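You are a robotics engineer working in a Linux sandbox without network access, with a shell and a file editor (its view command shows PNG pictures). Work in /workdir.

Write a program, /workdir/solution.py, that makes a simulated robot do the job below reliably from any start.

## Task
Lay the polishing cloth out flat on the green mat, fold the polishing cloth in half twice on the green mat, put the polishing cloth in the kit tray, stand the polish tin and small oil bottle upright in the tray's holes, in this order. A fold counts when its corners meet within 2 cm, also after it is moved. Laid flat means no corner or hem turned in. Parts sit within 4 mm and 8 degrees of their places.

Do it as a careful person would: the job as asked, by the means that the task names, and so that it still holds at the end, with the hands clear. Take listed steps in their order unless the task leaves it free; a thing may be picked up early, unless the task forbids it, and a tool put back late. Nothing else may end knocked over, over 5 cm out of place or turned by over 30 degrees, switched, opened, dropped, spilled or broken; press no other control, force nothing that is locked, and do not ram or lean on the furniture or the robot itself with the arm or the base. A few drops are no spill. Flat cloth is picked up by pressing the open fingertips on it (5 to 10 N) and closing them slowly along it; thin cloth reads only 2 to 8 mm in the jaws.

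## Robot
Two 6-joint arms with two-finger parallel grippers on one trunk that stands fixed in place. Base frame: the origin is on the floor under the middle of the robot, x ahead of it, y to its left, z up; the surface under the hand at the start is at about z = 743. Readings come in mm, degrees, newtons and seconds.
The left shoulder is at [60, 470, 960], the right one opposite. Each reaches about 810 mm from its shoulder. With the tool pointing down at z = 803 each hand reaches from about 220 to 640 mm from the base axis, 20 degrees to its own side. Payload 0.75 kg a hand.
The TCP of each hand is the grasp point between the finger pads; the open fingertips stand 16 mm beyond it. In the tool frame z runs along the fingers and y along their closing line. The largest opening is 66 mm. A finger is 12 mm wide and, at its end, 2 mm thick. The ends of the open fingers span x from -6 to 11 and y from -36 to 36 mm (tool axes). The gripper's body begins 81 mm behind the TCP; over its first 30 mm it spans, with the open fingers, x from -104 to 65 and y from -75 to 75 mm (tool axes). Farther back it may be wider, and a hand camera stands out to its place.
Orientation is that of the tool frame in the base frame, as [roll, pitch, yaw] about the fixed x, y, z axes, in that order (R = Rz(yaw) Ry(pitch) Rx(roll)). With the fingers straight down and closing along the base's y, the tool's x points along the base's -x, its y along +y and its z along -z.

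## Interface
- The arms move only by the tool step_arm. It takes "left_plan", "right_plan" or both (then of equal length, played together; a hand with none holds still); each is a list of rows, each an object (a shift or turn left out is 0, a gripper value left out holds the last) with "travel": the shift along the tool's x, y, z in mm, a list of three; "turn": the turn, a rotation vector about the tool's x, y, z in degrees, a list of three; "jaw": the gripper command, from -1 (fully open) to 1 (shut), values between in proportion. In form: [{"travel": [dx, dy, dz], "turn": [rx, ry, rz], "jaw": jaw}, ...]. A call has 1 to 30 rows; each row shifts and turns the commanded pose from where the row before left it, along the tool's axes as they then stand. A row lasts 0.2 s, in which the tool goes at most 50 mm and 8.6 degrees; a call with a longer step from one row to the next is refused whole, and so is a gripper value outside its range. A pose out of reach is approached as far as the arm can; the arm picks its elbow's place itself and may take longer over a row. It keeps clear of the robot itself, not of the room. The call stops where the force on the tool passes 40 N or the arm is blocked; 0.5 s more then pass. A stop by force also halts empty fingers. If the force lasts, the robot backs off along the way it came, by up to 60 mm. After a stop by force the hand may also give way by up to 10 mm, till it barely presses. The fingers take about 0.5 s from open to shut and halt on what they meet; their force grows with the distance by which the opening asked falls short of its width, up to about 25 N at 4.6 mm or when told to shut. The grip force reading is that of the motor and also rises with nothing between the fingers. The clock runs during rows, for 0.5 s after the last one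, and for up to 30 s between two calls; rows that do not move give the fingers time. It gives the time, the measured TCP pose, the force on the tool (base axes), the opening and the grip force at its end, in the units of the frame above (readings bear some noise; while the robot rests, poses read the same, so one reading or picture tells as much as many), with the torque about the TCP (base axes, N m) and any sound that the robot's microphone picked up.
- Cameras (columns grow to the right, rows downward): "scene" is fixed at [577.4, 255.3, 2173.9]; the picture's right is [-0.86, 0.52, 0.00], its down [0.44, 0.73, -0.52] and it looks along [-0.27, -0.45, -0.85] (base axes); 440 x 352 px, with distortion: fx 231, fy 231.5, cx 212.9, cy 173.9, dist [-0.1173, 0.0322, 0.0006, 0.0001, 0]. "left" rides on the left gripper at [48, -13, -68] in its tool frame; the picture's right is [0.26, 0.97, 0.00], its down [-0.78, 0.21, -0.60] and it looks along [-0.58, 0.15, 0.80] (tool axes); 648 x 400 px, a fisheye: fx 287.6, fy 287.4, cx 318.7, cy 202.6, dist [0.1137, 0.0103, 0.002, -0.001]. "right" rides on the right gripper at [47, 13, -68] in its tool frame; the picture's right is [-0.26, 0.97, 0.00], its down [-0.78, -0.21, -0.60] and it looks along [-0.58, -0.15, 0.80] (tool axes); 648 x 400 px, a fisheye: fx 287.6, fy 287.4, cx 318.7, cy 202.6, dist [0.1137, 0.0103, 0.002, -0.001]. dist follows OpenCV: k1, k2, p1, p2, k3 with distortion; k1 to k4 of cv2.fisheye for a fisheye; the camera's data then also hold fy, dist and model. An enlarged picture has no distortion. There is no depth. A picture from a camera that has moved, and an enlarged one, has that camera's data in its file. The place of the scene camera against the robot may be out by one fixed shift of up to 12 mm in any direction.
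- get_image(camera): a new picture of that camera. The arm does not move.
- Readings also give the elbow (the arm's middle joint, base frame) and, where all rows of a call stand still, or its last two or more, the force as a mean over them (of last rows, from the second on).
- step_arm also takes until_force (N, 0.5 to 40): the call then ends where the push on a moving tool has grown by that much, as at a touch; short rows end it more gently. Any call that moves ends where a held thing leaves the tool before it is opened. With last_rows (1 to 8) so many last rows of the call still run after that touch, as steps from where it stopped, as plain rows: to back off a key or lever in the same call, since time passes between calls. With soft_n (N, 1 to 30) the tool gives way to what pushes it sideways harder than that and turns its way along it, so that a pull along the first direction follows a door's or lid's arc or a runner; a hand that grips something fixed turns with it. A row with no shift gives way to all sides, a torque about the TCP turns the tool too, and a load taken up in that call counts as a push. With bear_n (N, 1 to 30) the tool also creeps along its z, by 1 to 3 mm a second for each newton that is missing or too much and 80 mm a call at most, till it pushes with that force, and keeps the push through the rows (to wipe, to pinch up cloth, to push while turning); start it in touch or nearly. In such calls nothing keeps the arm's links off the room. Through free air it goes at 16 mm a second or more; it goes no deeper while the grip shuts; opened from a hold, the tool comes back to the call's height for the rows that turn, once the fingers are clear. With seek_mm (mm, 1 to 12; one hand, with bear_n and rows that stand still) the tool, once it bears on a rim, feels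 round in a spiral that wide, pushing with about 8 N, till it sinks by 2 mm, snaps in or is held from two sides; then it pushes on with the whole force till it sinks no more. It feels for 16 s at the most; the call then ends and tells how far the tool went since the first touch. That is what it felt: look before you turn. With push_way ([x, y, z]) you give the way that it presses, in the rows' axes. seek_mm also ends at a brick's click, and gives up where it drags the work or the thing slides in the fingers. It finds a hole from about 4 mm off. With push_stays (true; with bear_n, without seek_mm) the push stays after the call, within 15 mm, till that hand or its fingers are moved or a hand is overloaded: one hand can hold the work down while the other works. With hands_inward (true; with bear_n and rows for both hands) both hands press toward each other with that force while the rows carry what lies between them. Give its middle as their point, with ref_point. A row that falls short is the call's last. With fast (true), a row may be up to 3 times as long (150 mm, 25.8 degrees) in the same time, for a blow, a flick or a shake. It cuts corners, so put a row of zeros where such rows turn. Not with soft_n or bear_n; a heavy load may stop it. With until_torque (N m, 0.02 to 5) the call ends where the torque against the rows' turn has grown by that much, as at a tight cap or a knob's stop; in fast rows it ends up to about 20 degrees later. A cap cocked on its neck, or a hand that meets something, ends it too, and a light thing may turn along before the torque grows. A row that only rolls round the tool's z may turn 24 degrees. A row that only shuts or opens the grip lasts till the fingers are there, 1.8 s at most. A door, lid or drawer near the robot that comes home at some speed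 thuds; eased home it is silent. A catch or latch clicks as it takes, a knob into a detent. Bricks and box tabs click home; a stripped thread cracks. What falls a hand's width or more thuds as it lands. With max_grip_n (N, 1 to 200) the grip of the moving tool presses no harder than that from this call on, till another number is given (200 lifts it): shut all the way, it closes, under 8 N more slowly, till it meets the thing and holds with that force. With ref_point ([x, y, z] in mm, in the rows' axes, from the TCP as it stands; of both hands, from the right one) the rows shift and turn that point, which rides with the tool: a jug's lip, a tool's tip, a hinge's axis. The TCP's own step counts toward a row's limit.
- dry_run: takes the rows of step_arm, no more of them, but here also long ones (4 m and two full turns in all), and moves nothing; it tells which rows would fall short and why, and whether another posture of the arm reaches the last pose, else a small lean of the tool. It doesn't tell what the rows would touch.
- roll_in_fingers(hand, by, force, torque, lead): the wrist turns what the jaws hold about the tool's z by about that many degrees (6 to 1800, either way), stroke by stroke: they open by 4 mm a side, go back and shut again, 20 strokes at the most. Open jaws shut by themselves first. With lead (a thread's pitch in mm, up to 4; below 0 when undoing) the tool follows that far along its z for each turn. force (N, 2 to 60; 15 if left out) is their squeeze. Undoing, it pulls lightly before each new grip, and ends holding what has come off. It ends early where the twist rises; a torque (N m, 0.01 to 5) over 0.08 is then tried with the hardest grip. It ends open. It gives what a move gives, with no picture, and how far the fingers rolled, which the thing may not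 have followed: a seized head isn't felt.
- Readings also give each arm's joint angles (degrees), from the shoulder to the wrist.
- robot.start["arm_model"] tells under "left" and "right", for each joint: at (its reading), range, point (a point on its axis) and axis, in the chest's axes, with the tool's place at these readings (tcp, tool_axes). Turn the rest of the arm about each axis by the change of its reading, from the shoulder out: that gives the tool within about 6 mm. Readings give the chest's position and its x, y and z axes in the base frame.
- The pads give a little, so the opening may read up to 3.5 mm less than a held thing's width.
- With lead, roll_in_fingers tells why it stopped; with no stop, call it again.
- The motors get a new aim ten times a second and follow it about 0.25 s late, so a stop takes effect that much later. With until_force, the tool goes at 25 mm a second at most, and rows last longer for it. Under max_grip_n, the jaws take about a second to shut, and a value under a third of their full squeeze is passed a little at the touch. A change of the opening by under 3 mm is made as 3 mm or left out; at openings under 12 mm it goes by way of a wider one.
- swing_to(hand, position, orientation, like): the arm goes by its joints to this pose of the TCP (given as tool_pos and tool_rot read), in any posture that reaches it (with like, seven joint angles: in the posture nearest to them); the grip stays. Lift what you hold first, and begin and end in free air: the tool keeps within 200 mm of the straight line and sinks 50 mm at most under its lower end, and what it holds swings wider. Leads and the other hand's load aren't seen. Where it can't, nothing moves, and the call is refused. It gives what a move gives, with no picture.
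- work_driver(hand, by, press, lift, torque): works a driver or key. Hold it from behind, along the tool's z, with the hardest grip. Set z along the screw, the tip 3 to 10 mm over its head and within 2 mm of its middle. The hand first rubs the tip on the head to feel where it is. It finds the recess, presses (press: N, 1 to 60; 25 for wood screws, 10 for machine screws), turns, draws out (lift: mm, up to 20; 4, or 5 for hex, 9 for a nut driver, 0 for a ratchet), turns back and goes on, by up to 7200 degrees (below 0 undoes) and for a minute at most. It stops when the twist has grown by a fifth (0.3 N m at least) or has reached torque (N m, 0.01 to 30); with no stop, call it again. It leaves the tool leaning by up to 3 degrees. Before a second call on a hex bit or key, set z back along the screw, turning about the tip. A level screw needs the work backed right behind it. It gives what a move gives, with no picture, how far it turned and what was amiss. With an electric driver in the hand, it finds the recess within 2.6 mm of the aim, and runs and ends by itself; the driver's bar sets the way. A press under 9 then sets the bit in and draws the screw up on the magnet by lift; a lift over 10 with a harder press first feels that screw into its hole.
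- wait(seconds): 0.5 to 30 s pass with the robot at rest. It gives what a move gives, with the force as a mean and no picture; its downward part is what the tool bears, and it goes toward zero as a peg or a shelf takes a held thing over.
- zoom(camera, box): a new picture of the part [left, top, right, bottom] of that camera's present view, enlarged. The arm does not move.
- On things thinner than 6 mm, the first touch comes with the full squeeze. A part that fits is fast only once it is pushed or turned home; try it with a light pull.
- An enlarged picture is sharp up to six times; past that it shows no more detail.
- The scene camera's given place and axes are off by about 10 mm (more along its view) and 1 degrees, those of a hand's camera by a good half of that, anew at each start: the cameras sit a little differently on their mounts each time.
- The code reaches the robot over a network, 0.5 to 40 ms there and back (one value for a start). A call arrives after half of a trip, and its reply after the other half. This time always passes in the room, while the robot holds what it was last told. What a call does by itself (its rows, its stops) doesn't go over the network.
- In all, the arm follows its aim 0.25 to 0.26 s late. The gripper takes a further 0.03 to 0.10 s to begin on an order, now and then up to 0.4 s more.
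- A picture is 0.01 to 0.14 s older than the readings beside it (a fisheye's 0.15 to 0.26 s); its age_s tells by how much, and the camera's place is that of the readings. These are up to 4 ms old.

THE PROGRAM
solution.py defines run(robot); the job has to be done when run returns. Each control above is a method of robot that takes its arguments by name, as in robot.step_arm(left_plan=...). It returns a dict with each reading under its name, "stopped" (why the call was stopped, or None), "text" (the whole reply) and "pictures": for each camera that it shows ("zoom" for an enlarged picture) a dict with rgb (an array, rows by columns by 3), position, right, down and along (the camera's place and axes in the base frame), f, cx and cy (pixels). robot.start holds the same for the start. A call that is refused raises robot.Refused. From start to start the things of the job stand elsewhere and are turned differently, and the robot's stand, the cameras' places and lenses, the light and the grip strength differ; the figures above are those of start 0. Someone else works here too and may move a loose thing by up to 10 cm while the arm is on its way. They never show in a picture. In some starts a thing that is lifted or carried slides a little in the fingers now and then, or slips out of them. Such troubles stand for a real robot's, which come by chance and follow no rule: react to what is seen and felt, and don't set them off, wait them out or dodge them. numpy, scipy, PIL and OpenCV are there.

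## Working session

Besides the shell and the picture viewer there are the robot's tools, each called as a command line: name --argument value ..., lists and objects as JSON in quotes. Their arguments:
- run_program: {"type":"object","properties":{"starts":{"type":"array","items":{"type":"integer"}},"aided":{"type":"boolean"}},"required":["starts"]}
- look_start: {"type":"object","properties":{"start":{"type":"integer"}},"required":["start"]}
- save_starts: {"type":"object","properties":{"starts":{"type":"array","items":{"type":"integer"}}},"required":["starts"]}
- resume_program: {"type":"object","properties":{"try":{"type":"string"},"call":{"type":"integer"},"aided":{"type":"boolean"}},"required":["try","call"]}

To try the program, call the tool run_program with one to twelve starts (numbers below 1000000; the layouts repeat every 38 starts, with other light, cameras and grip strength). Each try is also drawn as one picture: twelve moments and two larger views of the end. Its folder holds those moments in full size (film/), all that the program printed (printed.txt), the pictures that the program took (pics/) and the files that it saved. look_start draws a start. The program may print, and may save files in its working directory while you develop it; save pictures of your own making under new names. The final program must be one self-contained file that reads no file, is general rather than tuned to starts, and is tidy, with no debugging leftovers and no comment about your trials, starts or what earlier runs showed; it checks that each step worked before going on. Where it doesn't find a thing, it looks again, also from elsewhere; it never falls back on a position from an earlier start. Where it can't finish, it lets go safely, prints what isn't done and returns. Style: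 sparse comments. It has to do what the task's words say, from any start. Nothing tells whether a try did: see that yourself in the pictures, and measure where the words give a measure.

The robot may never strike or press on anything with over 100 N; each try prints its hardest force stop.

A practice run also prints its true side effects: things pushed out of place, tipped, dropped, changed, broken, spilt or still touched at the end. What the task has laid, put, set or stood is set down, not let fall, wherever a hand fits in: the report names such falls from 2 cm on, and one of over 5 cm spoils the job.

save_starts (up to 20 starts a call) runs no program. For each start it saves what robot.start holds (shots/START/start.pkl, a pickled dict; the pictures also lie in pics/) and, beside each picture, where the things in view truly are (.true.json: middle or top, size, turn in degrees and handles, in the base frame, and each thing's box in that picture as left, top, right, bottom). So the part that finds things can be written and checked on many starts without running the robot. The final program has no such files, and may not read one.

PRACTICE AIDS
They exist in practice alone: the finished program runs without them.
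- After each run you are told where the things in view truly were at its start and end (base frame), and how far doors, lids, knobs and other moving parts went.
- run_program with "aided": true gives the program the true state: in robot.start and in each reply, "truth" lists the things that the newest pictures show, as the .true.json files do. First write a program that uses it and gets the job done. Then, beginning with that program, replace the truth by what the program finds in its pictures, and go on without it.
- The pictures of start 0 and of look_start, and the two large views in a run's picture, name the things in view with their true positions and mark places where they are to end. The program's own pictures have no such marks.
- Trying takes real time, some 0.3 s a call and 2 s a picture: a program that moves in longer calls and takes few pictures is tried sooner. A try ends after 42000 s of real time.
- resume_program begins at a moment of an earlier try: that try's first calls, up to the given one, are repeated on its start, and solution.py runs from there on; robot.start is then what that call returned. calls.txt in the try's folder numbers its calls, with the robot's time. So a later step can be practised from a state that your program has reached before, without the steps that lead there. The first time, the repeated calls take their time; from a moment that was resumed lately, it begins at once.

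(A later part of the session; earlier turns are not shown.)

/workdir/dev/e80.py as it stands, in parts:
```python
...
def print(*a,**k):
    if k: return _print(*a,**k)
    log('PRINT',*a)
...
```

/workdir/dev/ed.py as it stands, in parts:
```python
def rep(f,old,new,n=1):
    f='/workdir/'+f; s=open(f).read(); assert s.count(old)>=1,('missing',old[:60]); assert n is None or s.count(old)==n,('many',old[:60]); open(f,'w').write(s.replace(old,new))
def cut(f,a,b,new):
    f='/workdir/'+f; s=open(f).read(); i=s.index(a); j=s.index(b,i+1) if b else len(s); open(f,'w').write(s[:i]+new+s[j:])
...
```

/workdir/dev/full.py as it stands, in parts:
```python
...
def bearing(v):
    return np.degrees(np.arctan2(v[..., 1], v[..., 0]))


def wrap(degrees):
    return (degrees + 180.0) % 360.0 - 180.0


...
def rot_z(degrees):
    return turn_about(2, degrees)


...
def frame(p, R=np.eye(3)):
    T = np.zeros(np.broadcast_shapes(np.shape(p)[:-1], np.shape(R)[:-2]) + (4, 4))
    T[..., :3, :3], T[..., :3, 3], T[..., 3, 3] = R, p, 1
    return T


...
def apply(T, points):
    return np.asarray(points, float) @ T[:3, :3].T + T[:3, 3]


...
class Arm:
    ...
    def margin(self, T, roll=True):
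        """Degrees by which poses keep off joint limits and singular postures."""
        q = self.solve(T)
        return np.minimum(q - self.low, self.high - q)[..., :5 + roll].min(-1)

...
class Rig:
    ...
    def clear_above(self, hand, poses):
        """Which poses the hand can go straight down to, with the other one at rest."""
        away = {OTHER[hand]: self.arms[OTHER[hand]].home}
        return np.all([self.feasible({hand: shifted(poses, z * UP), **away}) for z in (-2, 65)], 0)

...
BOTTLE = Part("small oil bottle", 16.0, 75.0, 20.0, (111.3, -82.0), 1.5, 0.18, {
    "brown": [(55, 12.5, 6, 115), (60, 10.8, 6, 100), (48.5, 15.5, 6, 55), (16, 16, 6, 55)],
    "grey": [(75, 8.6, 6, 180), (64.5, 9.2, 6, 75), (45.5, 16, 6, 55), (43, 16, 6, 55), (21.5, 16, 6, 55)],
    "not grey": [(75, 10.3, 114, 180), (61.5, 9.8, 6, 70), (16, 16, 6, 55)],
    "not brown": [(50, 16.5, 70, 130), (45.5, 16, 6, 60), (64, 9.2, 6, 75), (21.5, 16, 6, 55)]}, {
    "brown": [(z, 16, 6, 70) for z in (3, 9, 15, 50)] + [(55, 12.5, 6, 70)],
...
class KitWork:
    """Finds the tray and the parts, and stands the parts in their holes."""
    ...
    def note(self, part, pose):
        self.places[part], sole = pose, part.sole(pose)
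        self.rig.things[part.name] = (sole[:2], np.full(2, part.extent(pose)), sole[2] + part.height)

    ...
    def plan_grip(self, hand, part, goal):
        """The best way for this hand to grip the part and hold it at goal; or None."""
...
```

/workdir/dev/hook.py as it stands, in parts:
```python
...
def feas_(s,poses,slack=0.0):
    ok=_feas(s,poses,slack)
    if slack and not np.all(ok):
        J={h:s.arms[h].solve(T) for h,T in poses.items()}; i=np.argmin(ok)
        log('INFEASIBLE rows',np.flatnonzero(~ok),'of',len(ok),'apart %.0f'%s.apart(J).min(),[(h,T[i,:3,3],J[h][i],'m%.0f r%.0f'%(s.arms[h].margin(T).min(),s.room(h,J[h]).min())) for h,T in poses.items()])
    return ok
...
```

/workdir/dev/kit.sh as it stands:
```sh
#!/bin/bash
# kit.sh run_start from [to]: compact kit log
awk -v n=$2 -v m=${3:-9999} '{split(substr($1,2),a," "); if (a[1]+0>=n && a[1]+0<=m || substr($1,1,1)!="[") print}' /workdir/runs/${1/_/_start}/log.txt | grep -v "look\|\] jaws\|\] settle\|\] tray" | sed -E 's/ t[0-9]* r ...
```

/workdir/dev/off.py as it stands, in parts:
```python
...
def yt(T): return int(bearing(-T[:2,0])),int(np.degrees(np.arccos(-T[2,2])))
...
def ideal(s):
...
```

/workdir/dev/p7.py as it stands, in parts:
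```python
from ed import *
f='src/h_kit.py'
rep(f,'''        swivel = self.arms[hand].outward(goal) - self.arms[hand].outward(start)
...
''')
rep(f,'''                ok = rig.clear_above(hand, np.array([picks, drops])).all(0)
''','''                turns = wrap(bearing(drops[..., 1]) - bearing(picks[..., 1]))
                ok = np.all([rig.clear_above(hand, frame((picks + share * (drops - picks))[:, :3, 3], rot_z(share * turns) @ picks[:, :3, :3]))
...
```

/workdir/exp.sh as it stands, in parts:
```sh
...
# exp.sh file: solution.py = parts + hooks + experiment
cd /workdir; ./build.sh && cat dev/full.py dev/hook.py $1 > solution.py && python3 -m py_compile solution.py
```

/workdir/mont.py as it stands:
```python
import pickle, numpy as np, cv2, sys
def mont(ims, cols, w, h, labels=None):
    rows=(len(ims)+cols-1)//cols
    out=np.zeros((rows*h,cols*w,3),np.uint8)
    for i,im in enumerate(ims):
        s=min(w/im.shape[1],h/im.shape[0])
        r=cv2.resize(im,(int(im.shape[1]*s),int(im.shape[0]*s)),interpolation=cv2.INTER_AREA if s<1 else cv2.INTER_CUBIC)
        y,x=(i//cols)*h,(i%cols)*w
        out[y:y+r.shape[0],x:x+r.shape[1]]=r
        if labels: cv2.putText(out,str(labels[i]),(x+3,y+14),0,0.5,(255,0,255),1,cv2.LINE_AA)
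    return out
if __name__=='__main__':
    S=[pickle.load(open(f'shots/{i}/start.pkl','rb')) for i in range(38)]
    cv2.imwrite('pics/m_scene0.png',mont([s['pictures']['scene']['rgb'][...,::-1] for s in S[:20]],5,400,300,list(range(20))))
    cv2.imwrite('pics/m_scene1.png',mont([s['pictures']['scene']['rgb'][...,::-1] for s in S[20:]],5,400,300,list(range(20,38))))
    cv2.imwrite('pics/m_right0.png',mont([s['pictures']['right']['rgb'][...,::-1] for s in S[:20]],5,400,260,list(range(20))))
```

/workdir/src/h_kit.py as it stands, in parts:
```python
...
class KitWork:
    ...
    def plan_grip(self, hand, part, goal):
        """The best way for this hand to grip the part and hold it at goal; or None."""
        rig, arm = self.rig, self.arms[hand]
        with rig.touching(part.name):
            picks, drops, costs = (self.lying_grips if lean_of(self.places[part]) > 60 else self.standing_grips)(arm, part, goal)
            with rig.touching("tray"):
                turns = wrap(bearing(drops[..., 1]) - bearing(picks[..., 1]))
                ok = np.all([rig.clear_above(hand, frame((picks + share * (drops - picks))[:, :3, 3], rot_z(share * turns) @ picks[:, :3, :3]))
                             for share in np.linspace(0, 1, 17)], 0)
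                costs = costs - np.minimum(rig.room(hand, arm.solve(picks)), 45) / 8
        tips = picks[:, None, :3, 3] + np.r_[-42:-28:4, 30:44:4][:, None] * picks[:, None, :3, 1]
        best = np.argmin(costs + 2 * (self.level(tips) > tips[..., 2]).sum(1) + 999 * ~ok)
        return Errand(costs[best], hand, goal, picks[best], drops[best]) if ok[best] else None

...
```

run_program --starts '[170,175,176,172,177,182,178,183]' --aided true

```text
start 170: the program ran to its end; ended at 224 s after 156 calls; force stops 0; side effects: none; picture: runs/194_start170/film.png
truly, at the start (base frame, mm): polishing cloth middle [522.0, -119.0, 756.0], its own corners [[451.0, -15.0, 744.0], [534.0, -125.0, 744.0], [637.0, -224.0, 744.0], [450.0, -128.0, 744.0]], 28% lying open; green mat top [543.0, -69.0, 743.0], turned -90.0 degrees; kit tray top [464.0, -454.0, 745.0], turned -90.0 degrees; polish tin middle [521.0, 280.0, 754.0], turned -161.0 degrees; small oil bottle middle [559.0, 208.0, 777.0], turned 171.0 degrees; four-slot shelf middle [533.0, 630.0, 746.0], turned -90.0 degrees; kit tray middle [503.0, -454.0, 755.0], turned -90.0 degrees; three-slot shelf middle [623.0, 630.0, 746.0], turned -90.0 degrees; sample fob middle [704.0, 616.0, 760.0], turned -90.0 degrees
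truly, at the end (base frame, mm): polishing cloth middle [412.0, -465.0, 768.0], its own corners [[451.0, -388.0, 746.0], [367.0, -449.0, 746.0], [464.0, -484.0, 746.0], [347.0, -419.0, 748.0]], 20% lying open; green mat top [543.0, -69.0, 743.0], turned -90.0 degrees; kit tray top [464.0, -454.0, 745.0], turned -90.0 degrees; polish tin middle [613.0, -381.0, 770.0], turned 121.0 degrees; small oil bottle middle [378.0, 110.0, 758.0], turned -47.0 degrees; kit tray middle [503.0, -454.0, 755.0], turned -90.0 degrees
EXC TypeError("object of type 'numpy.bool' has no len()")

start 175: the program ran to its end; ended at 230 s after 159 calls; force stops 0; side effects: care cloth is still touched; picture: runs/194_start175/film.png
truly, at the start (base frame, mm): polishing cloth middle [418.0, -99.0, 761.0], its own corners [[408.0, -14.0, 744.0], [458.0, -117.0, 744.0], [478.0, -229.0, 744.0], [343.0, -60.0, 744.0]], 26% lying open; green mat top [393.0, -19.0, 743.0], turned -90.0 degrees; kit tray top [314.0, -404.0, 745.0], turned -90.0 degrees; polish tin middle [493.0, 284.0, 754.0], turned 113.0 degrees; small oil bottle middle [326.0, 273.0, 777.0], turned 52.0 degrees; kit tray middle [353.0, -404.0, 755.0], turned -90.0 degrees
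truly, at the end (base frame, mm): polishing cloth middle [259.0, -402.0, 772.0], its own corners [[319.0, -354.0, 746.0], [264.0, -435.0, 746.0], [261.0, -430.0, 746.0], [225.0, -367.0, 750.0]], 17% lying open; green mat top [393.0, -19.0, 743.0], turned -90.0 degrees; kit tray top [314.0, -404.0, 745.0], turned -90.0 degrees; polish tin middle [463.0, -333.0, 770.0], turned 43.0 degrees; small oil bottle middle [362.0, -113.0, 758.0], turned -156.0 degrees; kit tray middle [353.0, -404.0, 755.0], turned -90.0 degrees; four-slot shelf middle [383.0, 680.0, 746.0], turned -90.0 degrees; three-slot shelf middle [473.0, 680.0, 746.0], turned -90.0 degrees
EXC TypeError("object of type 'numpy.bool' has no len()")

start 176: the program ran to its end; ended at 586 s after 411 calls; force stops 0; side effects: none; picture: runs/194_start176/film.png
truly, at the start (base frame, mm): polishing cloth middle [360.0, -68.0, 759.0], its own corners [[275.0, -16.0, 755.0], [374.0, -51.0, 744.0], [502.0, -116.0, 744.0], [290.0, -100.0, 748.0]], 24% lying open; green mat top [393.0, -19.0, 743.0], turned -90.0 degrees; kit tray top [314.0, -404.0, 745.0], turned -90.0 degrees; polish tin middle [298.0, 292.0, 754.0], turned -139.0 degrees; small oil bottle middle [473.0, 297.0, 777.0], turned -94.0 degrees; kit tray middle [353.0, -404.0, 755.0], turned -90.0 degrees
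truly, at the end (base frame, mm): polishing cloth middle [244.0, -394.0, 777.0], its own corners [[297.0, -340.0, 746.0], [255.0, -388.0, 807.0], [223.0, -407.0, 746.0], [200.0, -379.0, 771.0]], 13% lying open; green mat top [393.0, -19.0, 743.0], turned -90.0 degrees; kit tray top [314.0, -404.0, 745.0], turned -90.0 degrees; polish tin middle [465.0, -333.0, 770.0], turned 163.0 degrees; small oil bottle middle [359.0, 1.0, 780.0], turned -8.0 degrees; kit tray middle [353.0, -404.0, 755.0], turned -90.0 degrees; four-slot shelf middle [383.0, 680.0, 746.0], turned -90.0 degrees; three-slot shelf middle [473.0, 680.0, 746.0], turned -90.0 degrees; teal dowel middle [340.0, -749.0, 783.0], turned -90.0 degrees; teal dowel middle [378.0, -749.0, 783.0], turned -90.0 degrees; teal dowel middle [302.0, -749.0, 783.0], turned -90.0 degrees; teal dowel middle [416.0, -749.0, 783.0], turned -90.0 degrees; teal dowel middle [454.0, -749.0, 783.0], turned -90.0 degrees

start 172: the program ran to its end; ended at 277 s after 191 calls; force stops 0; side effects: none; picture: runs/194_start172/film.png
truly, at the start (base frame, mm): polishing cloth middle [432.0, 46.0, 760.0], its own corners [[352.0, 112.0, 744.0], [425.0, 29.0, 744.0], [572.0, 14.0, 744.0], [357.0, 48.0, 753.0]], 21% lying open; green mat top [443.0, 81.0, 743.0], turned -90.0 degrees; kit tray top [364.0, -304.0, 745.0], turned -90.0 degrees; polish tin middle [618.0, 404.0, 754.0], turned -167.0 degrees; small oil bottle middle [300.0, 378.0, 777.0], turned -22.0 degrees; kit tray middle [403.0, -304.0, 755.0], turned -90.0 degrees
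truly, at the end (base frame, mm): polishing cloth middle [302.0, -318.0, 769.0], its own corners [[294.0, -216.0, 746.0], [227.0, -312.0, 758.0], [353.0, -344.0, 746.0], [242.0, -299.0, 789.0]], 17% lying open; green mat top [443.0, 81.0, 743.0], turned -90.0 degrees; kit tray top [363.0, -304.0, 745.0], turned -90.0 degrees; polish tin middle [515.0, -233.0, 770.0], turned 111.0 degrees; small oil bottle middle [512.0, -388.0, 793.0], turned -102.0 degrees; kit tray middle [402.0, -304.0, 755.0], turned -90.0 degrees; teal dowel middle [352.0, -649.0, 783.0], turned -90.0 degrees; teal dowel middle [390.0, -649.0, 783.0], turned -90.0 degrees; teal dowel middle [428.0, -649.0, 783.0], turned -90.0 degrees; teal dowel middle [466.0, -649.0, 783.0], turned -90.0 degrees; dowel holder middle [428.0, -649.0, 751.0], turned -90.0 degrees; teal dowel middle [504.0, -649.0, 783.0], turned -90.0 degrees

start 177: the program ran to its end; ended at 308 s after 208 calls; force stops 0; side effects: none; picture: runs/194_start177/film.png
truly, at the start (base frame, mm): polishing cloth middle [459.0, 85.0, 756.0], its own corners [[372.0, 138.0, 744.0], [453.0, 63.0, 744.0], [587.0, 59.0, 749.0], [372.0, 69.0, 744.0]], 25% lying open; green mat top [493.0, 81.0, 743.0], turned -90.0 degrees; kit tray top [414.0, -304.0, 745.0], turned -90.0 degrees; polish tin middle [329.0, 388.0, 754.0], turned 165.0 degrees; small oil bottle middle [512.0, 371.0, 777.0], turned 117.0 degrees
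truly, at the end (base frame, mm): polishing cloth middle [345.0, -301.0, 768.0], its own corners [[356.0, -240.0, 746.0], [319.0, -297.0, 766.0], [337.0, -308.0, 746.0], [286.0, -249.0, 774.0]], 17% lying open; green mat top [493.0, 81.0, 743.0], turned -90.0 degrees; kit tray top [414.0, -304.0, 745.0], turned -90.0 degrees; polish tin middle [564.0, -232.0, 770.0], turned 93.0 degrees; small oil bottle middle [564.0, -386.0, 793.0], turned 23.0 degrees; kit tray middle [453.0, -304.0, 755.0], turned -90.0 degrees; teal dowel middle [402.0, -649.0, 783.0], turned -90.0 degrees; teal dowel middle [440.0, -649.0, 783.0], turned -90.0 degrees; teal dowel middle [478.0, -649.0, 783.0], turned -90.0 degrees; teal dowel middle [516.0, -649.0, 783.0], turned -90.0 degrees; dowel holder middle [478.0, -649.0, 751.0], turned -90.0 degrees; teal dowel middle [554.0, -649.0, 783.0], turned -90.0 degrees

start 182: the program ran to its end; ended at 545 s after 382 calls; force stops 0; side effects: none; picture: runs/194_start182/film.png
truly, at the start (base frame, mm): polishing cloth middle [395.0, 79.0, 758.0], its own corners [[317.0, 141.0, 744.0], [415.0, 73.0, 744.0], [526.0, -31.0, 744.0], [330.0, 105.0, 745.0]], 27% lying open; green mat top [393.0, 81.0, 743.0], turned -90.0 degrees; kit tray top [314.0, -304.0, 745.0], turned -90.0 degrees; polish tin middle [248.0, 372.0, 754.0], turned 167.0 degrees; small oil bottle middle [528.0, 380.0, 777.0], turned -32.0 degrees; kit tray middle [353.0, -304.0, 755.0], turned -90.0 degrees
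truly, at the end (base frame, mm): polishing cloth middle [254.0, -305.0, 770.0], its own corners [[223.0, -267.0, 746.0], [268.0, -311.0, 769.0], [235.0, -344.0, 746.0], [216.0, -262.0, 761.0]], 17% lying open; green mat top [393.0, 81.0, 743.0], turned -90.0 degrees; kit tray top [314.0, -304.0, 745.0], turned -90.0 degrees; polish tin middle [465.0, -231.0, 770.0], turned -144.0 degrees; small oil bottle middle [359.0, 1.0, 780.0], turned -81.0 degrees; kit tray middle [353.0, -304.0, 755.0], turned -90.0 degrees; teal dowel middle [340.0, -649.0, 783.0], turned -90.0 degrees; teal dowel middle [378.0, -649.0, 783.0], turned -90.0 degrees; teal dowel middle [302.0, -649.0, 783.0], turned -90.0 degrees; teal dowel middle [416.0, -649.0, 783.0], turned -90.0 degrees; teal dowel middle [454.0, -649.0, 783.0], turned -90.0 degrees; dowel holder middle [378.0, -649.0, 751.0], turned -90.0 degrees

start 178: the program ran to its end; ended at 548 s after 374 calls; force stops 0; side effects: none; picture: runs/194_start178/film.png
truly, at the start (base frame, mm): polishing cloth middle [347.0, 136.0, 759.0], its own corners [[265.0, 191.0, 744.0], [343.0, 139.0, 744.0], [487.0, 90.0, 744.0], [275.0, 114.0, 744.0]], 27% lying open; green mat top [393.0, 131.0, 743.0], turned -90.0 degrees; kit tray top [314.0, -254.0, 745.0], turned -90.0 degrees; polish tin middle [280.0, 436.0, 754.0], turned 155.0 degrees; small oil bottle middle [506.0, 416.0, 777.0], turned 86.0 degrees; kit tray middle [353.0, -254.0, 755.0], turned -90.0 degrees
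truly, at the end (base frame, mm): polishing cloth middle [252.0, -244.0, 770.0], its own corners [[255.0, -167.0, 746.0], [260.0, -264.0, 746.0], [173.0, -288.0, 747.0], [187.0, -262.0, 761.0]], 17% lying open; green mat top [393.0, 131.0, 743.0], turned -90.0 degrees; kit tray top [314.0, -254.0, 745.0], turned -90.0 degrees; polish tin middle [464.0, -183.0, 770.0], turned 45.0 degrees; small oil bottle middle [358.0, 2.0, 780.0], turned 35.0 degrees; kit tray middle [353.0, -254.0, 755.0], turned -90.0 degrees; teal dowel middle [340.0, -599.0, 783.0], turned -90.0 degrees; teal dowel middle [378.0, -599.0, 783.0], turned -90.0 degrees; teal dowel middle [302.0, -599.0, 783.0], turned -90.0 degrees; teal dowel middle [416.0, -599.0, 783.0], turned -90.0 degrees; teal dowel middle [454.0, -599.0, 783.0], turned -90.0 degrees; dowel holder middle [378.0, -599.0, 751.0], turned -90.0 degrees

start 183: the program ran to its end; ended at 632 s after 443 calls; force stops 0; side effects: none; picture: runs/194_start183/film.png
truly, at the start (base frame, mm): polishing cloth middle [388.0, 64.0, 757.0], its own corners [[302.0, 118.0, 744.0], [391.0, 34.0, 744.0], [508.0, 48.0, 744.0], [310.0, 73.0, 749.0]], 25% lying open; green mat top [393.0, 81.0, 743.0], turned -90.0 degrees; kit tray top [314.0, -304.0, 745.0], turned -90.0 degrees; polish tin middle [261.0, 387.0, 754.0], turned 79.0 degrees; small oil bottle middle [393.0, 389.0, 777.0], turned -35.0 degrees; kit tray middle [353.0, -304.0, 755.0], turned -90.0 degrees
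truly, at the end (base frame, mm): polishing cloth middle [251.0, -313.0, 766.0], its own corners [[228.0, -238.0, 746.0], [227.0, -349.0, 763.0], [281.0, -332.0, 746.0], [182.0, -290.0, 758.0]], 17% lying open; green mat top [393.0, 81.0, 743.0], turned -90.0 degrees; kit tray top [314.0, -304.0, 745.0], turned -90.0 degrees; polish tin middle [465.0, -232.0, 770.0], turned 20.0 degrees; small oil bottle middle [363.0, 1.0, 780.0], turned -85.0 degrees; kit tray middle [353.0, -304.0, 755.0], turned -90.0 degrees; teal dowel middle [340.0, -649.0, 783.0], turned -90.0 degrees; teal dowel middle [378.0, -649.0, 783.0], turned -90.0 degrees; teal dowel middle [302.0, -649.0, 783.0], turned -90.0 degrees; teal dowel middle [416.0, -649.0, 783.0], turned -90.0 degrees; teal dowel middle [454.0, -649.0, 783.0], turned -90.0 degrees; dowel holder middle [378.0, -649.0, 751.0], turned -90.0 degrees
```

```bash
cd /workdir/dev; echo 182; ./kit.sh 194_182 118 170| uniq -f1 | head -14; for s in 172 177; do n=$(grep WEDGED ../runs/194_start$s/log.txt | cut -c2-4); echo == $s; ./kit.sh 194_$s $n | uniq -f1 | head -14; done; echo 170;  ./kit.sh 194_170 112 | head -14;  cat > t207.py <<'E'
from off import *
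for s in range(38):
    rig=ideal(s)
    if rig is None: continue
    rig.things['polish tin']=(np.array([71,-313.]),np.full(2,27.5),41)
    K=KitWork(rig); K.tray=frame([-40,-385,0]); K.note(BOTTLE,frame(K.relay)); E=K.plan_grip('right',BOTTLE,apply(K.tray,BOTTLE.hole))
    print(s,E and yt(E.pick)[1],end=' | ')
E
python3 t207.py
```

```text
182
[118] refit tle [-34 -78 57] 1 0.36 [-36 -80 58] 1
[120] set_down left True 30 [-36 -78 16] [-5 10 5 ]
[131] refit tle [-39 -79 37] 0 0.32 [-39 -79 37] 0
[134] grasp right True 30 [-39 -82 17] [-0 -0 2]
[135] carry right True 30 [-36 -85 38] [6 11 -4 ]
[137] refit tle [-35 -84 56] 1 0 [-35 -84 58] 0
[139] set_down right True 30 [-36 -82 19] [0 2 1]
[153] refit tle [-35 -80 37] 0 0.35 [-35 -81 37] 0
[156] grasp right True 30 [-34 -82 14] [-1 -2 1]
[157] carry right True 30 [-35 -83 31] [7 12 -3 ]
[159] refit tle [-34 -82 52] 1 0.41 [-34 -82 54] 0
[161] set_down right True 30 [-37 -83 14] [-4 -5 4 ]
== 172
[157] WEDGED [64 -470 53] 13
[167] refit tle [65 -470 50] 12 0.28 [64 -469 53] 13
[171] refit tle [63 -470 50] 13 0.58 [64 -469 53] 13
[171] unseated 2.8125367015345297
[178] straighten None
[186] refit tle [70 -469 48] 1 0 [69 -469 50] 0
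[190] refit tle [68 -470 49] 0 0.51 [69 -469 50] 0
[190] unseated 0.4557507210978574
[190] STOWED [69 -469 50] 0
[191] END
== 177
[173] WEDGED [65 -468 53] 12
[183] refit tle [65 -469 51] 11 0 [65 -468 53] 12
[187] refit tle [64 -468 53] 12 0.58 [65 -468 53] 12
[187] unseated 2.5323152650644833
[195] straighten None
[203] refit tle [70 -467 49] 1 0.43 [71 -467 50] 0
[207] refit tle [70 -467 52] 1 0.48 [71 -467 50] 0
[207] unseated 0.35142788531551794
[207] STOWED [71 -467 50] 0
[208] END
170
[116] find tle [17 277 34] 0 0.33 [16 277 34] 0
[120] refit tle [15 277 34] 0 0.35 [16 277 34] 0
[123] grasp left True 30 [14 277 16] [-0 0 1]
[124] STOP step_arm stopped in row 10 left hand: the held thing left the tool;
[125] carry left False 21 [-90 152 52] [4 -3 -2]
[131] find tle [-79 205 16] 90 0.74 [-79 205 16] 90
[135] refit tle [-80 204 16] 90 0.71 [-79 205 16] 90
[138] grasp left False 21 [-84 206 2] [-1 1 2]
[144] find tle [-59 125 16] 90 0.56 [-59 124 15] 92
[148] refit tle [-61 125 16] 90 0.63 [-59 124 15] 92
[152] grasp left True 29 [-65 129 -0] [-2 2 1]
[153] carry left True 29 [-169 172 21] [7 -6 -3]
 File "solution.py" line 2245 in run
 try: frobot
0 0 | 1 None | 2 10 | 3 0 | 4 0 | 5 0 | 6 0 | 7 None | 8 10 | 9 10 | 10 None | 11 None | 12 10 | 13 None | 14 None | 15 None | 16 10 | 17 None | 18 0 | 19 None | 20 0 | 21 None | 22 None | 23 None | 24 None | 25 0 | 26 None | 27 10 | 28 15 | 30 None | 31 None | 32 None | 33 0 | 34 0 | 35 None | 36 0 | 37 15 | 
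```

```bash
cd /workdir/dev; python3 - <<'E'
from ed import *
f='src/h_kit.py'
cut(f,'                turns = wrap(bearing(drops','                costs = costs - np.min','''                ok = rig.clear_above(hand, np.array([picks, drops])).all(0)
''')
rep(f,'''        tips = picks[:, None''','''        for share in np.linspace(0, 1, 17):
            turns = rot_z(share * wrap(bearing(drops[..., 1]) - bearing(picks[..., 1])))
            ok &= arm.margin(frame((picks + share * (drops - picks))[:, :3, 3], turns @ picks[:, :3, :3])) > 0
        tips = picks[:, None''')
rep('dev/hook.py','if slack and not np.all(ok):','if slack and np.ndim(ok) and not np.all(ok):')
E
../build.sh; python3 t207.py; (timeout 570 python3 t205.py | tail -1 | cut -c1-500); cd ..; ./exp.sh dev/e80.py
```

```text
0 0 | 1 0 | 2 0 | 3 0 | 4 0 | 5 0 | 6 0 | 7 0 | 8 0 | 9 0 | 10 0 | 11 0 | 12 0 | 13 0 | 14 0 | 15 0 | 16 0 | 17 0 | 18 0 | 19 0 | 20 0 | 21 0 | 22 0 | 23 0 | 24 0 | 25 0 | 26 0 | 27 0 | 28 0 | 30 0 | 31 0 | 32 0 | 33 0 | 34 0 | 35 0 | 36 0 | 37 0 | Counter({'A ok': 176, 'B ok': 44, 'reach': 2, 'A carryi A carryi A carryi A carryi': 1})
```

run_program --starts '[170,175,176,178,183]' --aided true

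```text
start 170: the program ran to its end; ended at 340 s after 244 calls; force stops 0; side effects: none; picture: runs/195_start170/film.png
truly, at the start (base frame, mm): polishing cloth middle [522.0, -119.0, 756.0], its own corners [[451.0, -15.0, 744.0], [534.0, -125.0, 744.0], [637.0, -224.0, 744.0], [450.0, -128.0, 744.0]], 28% lying open; green mat top [543.0, -69.0, 743.0], turned -90.0 degrees; kit tray top [464.0, -454.0, 745.0], turned -90.0 degrees; polish tin middle [521.0, 280.0, 754.0], turned -161.0 degrees; small oil bottle middle [559.0, 208.0, 777.0], turned 171.0 degrees; four-slot shelf middle [533.0, 630.0, 746.0], turned -90.0 degrees; kit tray middle [503.0, -454.0, 755.0], turned -90.0 degrees; three-slot shelf middle [623.0, 630.0, 746.0], turned -90.0 degrees; sample fob middle [704.0, 616.0, 760.0], turned -90.0 degrees
truly, at the end (base frame, mm): polishing cloth middle [406.0, -453.0, 773.0], its own corners [[447.0, -381.0, 747.0], [376.0, -466.0, 746.0], [476.0, -503.0, 747.0], [344.0, -420.0, 745.0]], 17% lying open; green mat top [543.0, -69.0, 743.0], turned -90.0 degrees; polish tin middle [613.0, -383.0, 770.0], turned 143.0 degrees; small oil bottle middle [614.0, -536.0, 793.0], turned 47.0 degrees; kit tray middle [503.0, -454.0, 755.0], turned -90.0 degrees; four-slot shelf middle [533.0, 630.0, 746.0], turned -90.0 degrees

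start 175: the program ran to its end; ended at 377 s after 258 calls; force stops 0; side effects: none; picture: runs/195_start175/film.png
truly, at the start (base frame, mm): polishing cloth middle [418.0, -99.0, 761.0], its own corners [[408.0, -14.0, 744.0], [458.0, -117.0, 744.0], [478.0, -229.0, 744.0], [343.0, -60.0, 744.0]], 26% lying open; green mat top [393.0, -19.0, 743.0], turned -90.0 degrees; kit tray top [314.0, -404.0, 745.0], turned -90.0 degrees; polish tin middle [493.0, 284.0, 754.0], turned 113.0 degrees; small oil bottle middle [326.0, 273.0, 777.0], turned 52.0 degrees; kit tray middle [353.0, -404.0, 755.0], turned -90.0 degrees
truly, at the end (base frame, mm): polishing cloth middle [263.0, -402.0, 768.0], its own corners [[303.0, -351.0, 746.0], [271.0, -427.0, 750.0], [222.0, -437.0, 746.0], [221.0, -334.0, 749.0]], 18% lying open; green mat top [393.0, -19.0, 743.0], turned -90.0 degrees; kit tray top [314.0, -404.0, 745.0], turned -90.0 degrees; polish tin middle [465.0, -333.0, 770.0], turned 43.0 degrees; small oil bottle middle [465.0, -486.0, 793.0], turned 76.0 degrees; kit tray middle [353.0, -404.0, 755.0], turned -90.0 degrees; four-slot shelf middle [383.0, 680.0, 746.0], turned -90.0 degrees; sample fob middle [554.0, 619.0, 760.0], turned -90.0 degrees; three-slot shelf middle [473.0, 680.0, 746.0], turned -90.0 degrees; teal dowel middle [378.0, -749.0, 783.0], turned -90.0 degrees; teal dowel middle [340.0, -749.0, 783.0], turned -90.0 degrees; teal dowel middle [416.0, -749.0, 783.0], turned -90.0 degrees; teal dowel middle [302.0, -749.0, 783.0], turned -90.0 degrees; teal dowel middle [454.0, -749.0, 783.0], turned -90.0 degrees; dowel holder middle [378.0, -749.0, 751.0], turned -90.0 degrees

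start 176: the program ran to its end; ended at 248 s after 175 calls; force stops 0; side effects: none; picture: runs/195_start176/film.png
truly, at the start (base frame, mm): polishing cloth middle [360.0, -68.0, 759.0], its own corners [[275.0, -16.0, 755.0], [374.0, -51.0, 744.0], [502.0, -116.0, 744.0], [290.0, -100.0, 748.0]], 24% lying open; green mat top [393.0, -19.0, 743.0], turned -90.0 degrees; kit tray top [314.0, -404.0, 745.0], turned -90.0 degrees; polish tin middle [298.0, 292.0, 754.0], turned -139.0 degrees; small oil bottle middle [473.0, 297.0, 777.0], turned -94.0 degrees; kit tray middle [353.0, -404.0, 755.0], turned -90.0 degrees
truly, at the end (base frame, mm): polishing cloth middle [250.0, -398.0, 774.0], its own corners [[298.0, -323.0, 746.0], [266.0, -393.0, 795.0], [243.0, -394.0, 746.0], [188.0, -381.0, 764.0]], 15% lying open; green mat top [393.0, -19.0, 743.0], turned -90.0 degrees; kit tray top [314.0, -404.0, 745.0], turned -90.0 degrees; polish tin middle [464.0, -331.0, 770.0], turned 163.0 degrees; small oil bottle middle [464.0, -486.0, 793.0], turned 169.0 degrees; kit tray middle [353.0, -404.0, 755.0], turned -90.0 degrees; four-slot shelf middle [383.0, 680.0, 746.0], turned -90.0 degrees; three-slot shelf middle [473.0, 680.0, 746.0], turned -90.0 degrees; teal dowel middle [340.0, -749.0, 783.0], turned -90.0 degrees; teal dowel middle [378.0, -749.0, 783.0], turned -90.0 degrees; teal dowel middle [302.0, -749.0, 783.0], turned -90.0 degrees; teal dowel middle [416.0, -749.0, 783.0], turned -90.0 degrees; teal dowel middle [454.0, -749.0, 783.0], turned -90.0 degrees

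start 178: the program ran to its end; ended at 386 s after 240 calls; force stops 0; side effects: care cloth is still touched; picture: runs/195_start178/film.png
truly, at the start (base frame, mm): polishing cloth middle [347.0, 136.0, 759.0], its own corners [[265.0, 191.0, 744.0], [343.0, 139.0, 744.0], [487.0, 90.0, 744.0], [275.0, 114.0, 744.0]], 27% lying open; green mat top [393.0, 131.0, 743.0], turned -90.0 degrees; kit tray top [314.0, -254.0, 745.0], turned -90.0 degrees; polish tin middle [280.0, 436.0, 754.0], turned 155.0 degrees; small oil bottle middle [506.0, 416.0, 777.0], turned 86.0 degrees; kit tray middle [353.0, -254.0, 755.0], turned -90.0 degrees
truly, at the end (base frame, mm): polishing cloth middle [252.0, -256.0, 766.0], its own corners [[221.0, -186.0, 746.0], [239.0, -257.0, 767.0], [284.0, -302.0, 746.0], [187.0, -250.0, 764.0]], 19% lying open; green mat top [393.0, 131.0, 743.0], turned -90.0 degrees; kit tray top [314.0, -254.0, 745.0], turned -90.0 degrees; polish tin middle [464.0, -181.0, 770.0], turned 41.0 degrees; small oil bottle middle [464.0, -337.0, 793.0], turned -41.0 degrees; kit tray middle [353.0, -254.0, 755.0], turned -90.0 degrees; teal dowel middle [340.0, -599.0, 783.0], turned -90.0 degrees; teal dowel middle [378.0, -599.0, 783.0], turned -90.0 degrees; teal dowel middle [302.0, -599.0, 783.0], turned -90.0 degrees; teal dowel middle [416.0, -599.0, 783.0], turned -90.0 degrees; teal dowel middle [454.0, -599.0, 783.0], turned -90.0 degrees; dowel holder middle [378.0, -599.0, 751.0], turned -90.0 degrees

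start 183: the program ran to its end; ended at 222 s after 146 calls; force stops 0; side effects: none; picture: runs/195_start183/film.png
truly, at the start (base frame, mm): polishing cloth middle [388.0, 64.0, 757.0], its own corners [[302.0, 118.0, 744.0], [391.0, 34.0, 744.0], [508.0, 48.0, 744.0], [310.0, 73.0, 749.0]], 25% lying open; green mat top [393.0, 81.0, 743.0], turned -90.0 degrees; kit tray top [314.0, -304.0, 745.0], turned -90.0 degrees; polish tin middle [261.0, 387.0, 754.0], turned 79.0 degrees; small oil bottle middle [393.0, 389.0, 777.0], turned -35.0 degrees; kit tray middle [353.0, -304.0, 755.0], turned -90.0 degrees
truly, at the end (base frame, mm): polishing cloth middle [253.0, -305.0, 773.0], its own corners [[223.0, -245.0, 746.0], [233.0, -349.0, 767.0], [251.0, -325.0, 746.0], [191.0, -278.0, 765.0]], 17% lying open; green mat top [393.0, 81.0, 743.0], turned -90.0 degrees; kit tray top [314.0, -304.0, 745.0], turned -90.0 degrees; polish tin middle [465.0, -233.0, 770.0], turned 24.0 degrees; small oil bottle middle [464.0, -386.0, 793.0], turned -135.0 degrees; kit tray middle [353.0, -304.0, 755.0], turned -90.0 degrees; teal dowel middle [340.0, -649.0, 783.0], turned -90.0 degrees; teal dowel middle [378.0, -649.0, 783.0], turned -90.0 degrees; teal dowel middle [302.0, -649.0, 783.0], turned -90.0 degrees; teal dowel middle [416.0, -649.0, 783.0], turned -90.0 degrees; teal dowel middle [454.0, -649.0, 783.0], turned -90.0 degrees; dowel holder middle [378.0, -649.0, 751.0], turned -90.0 degrees
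```

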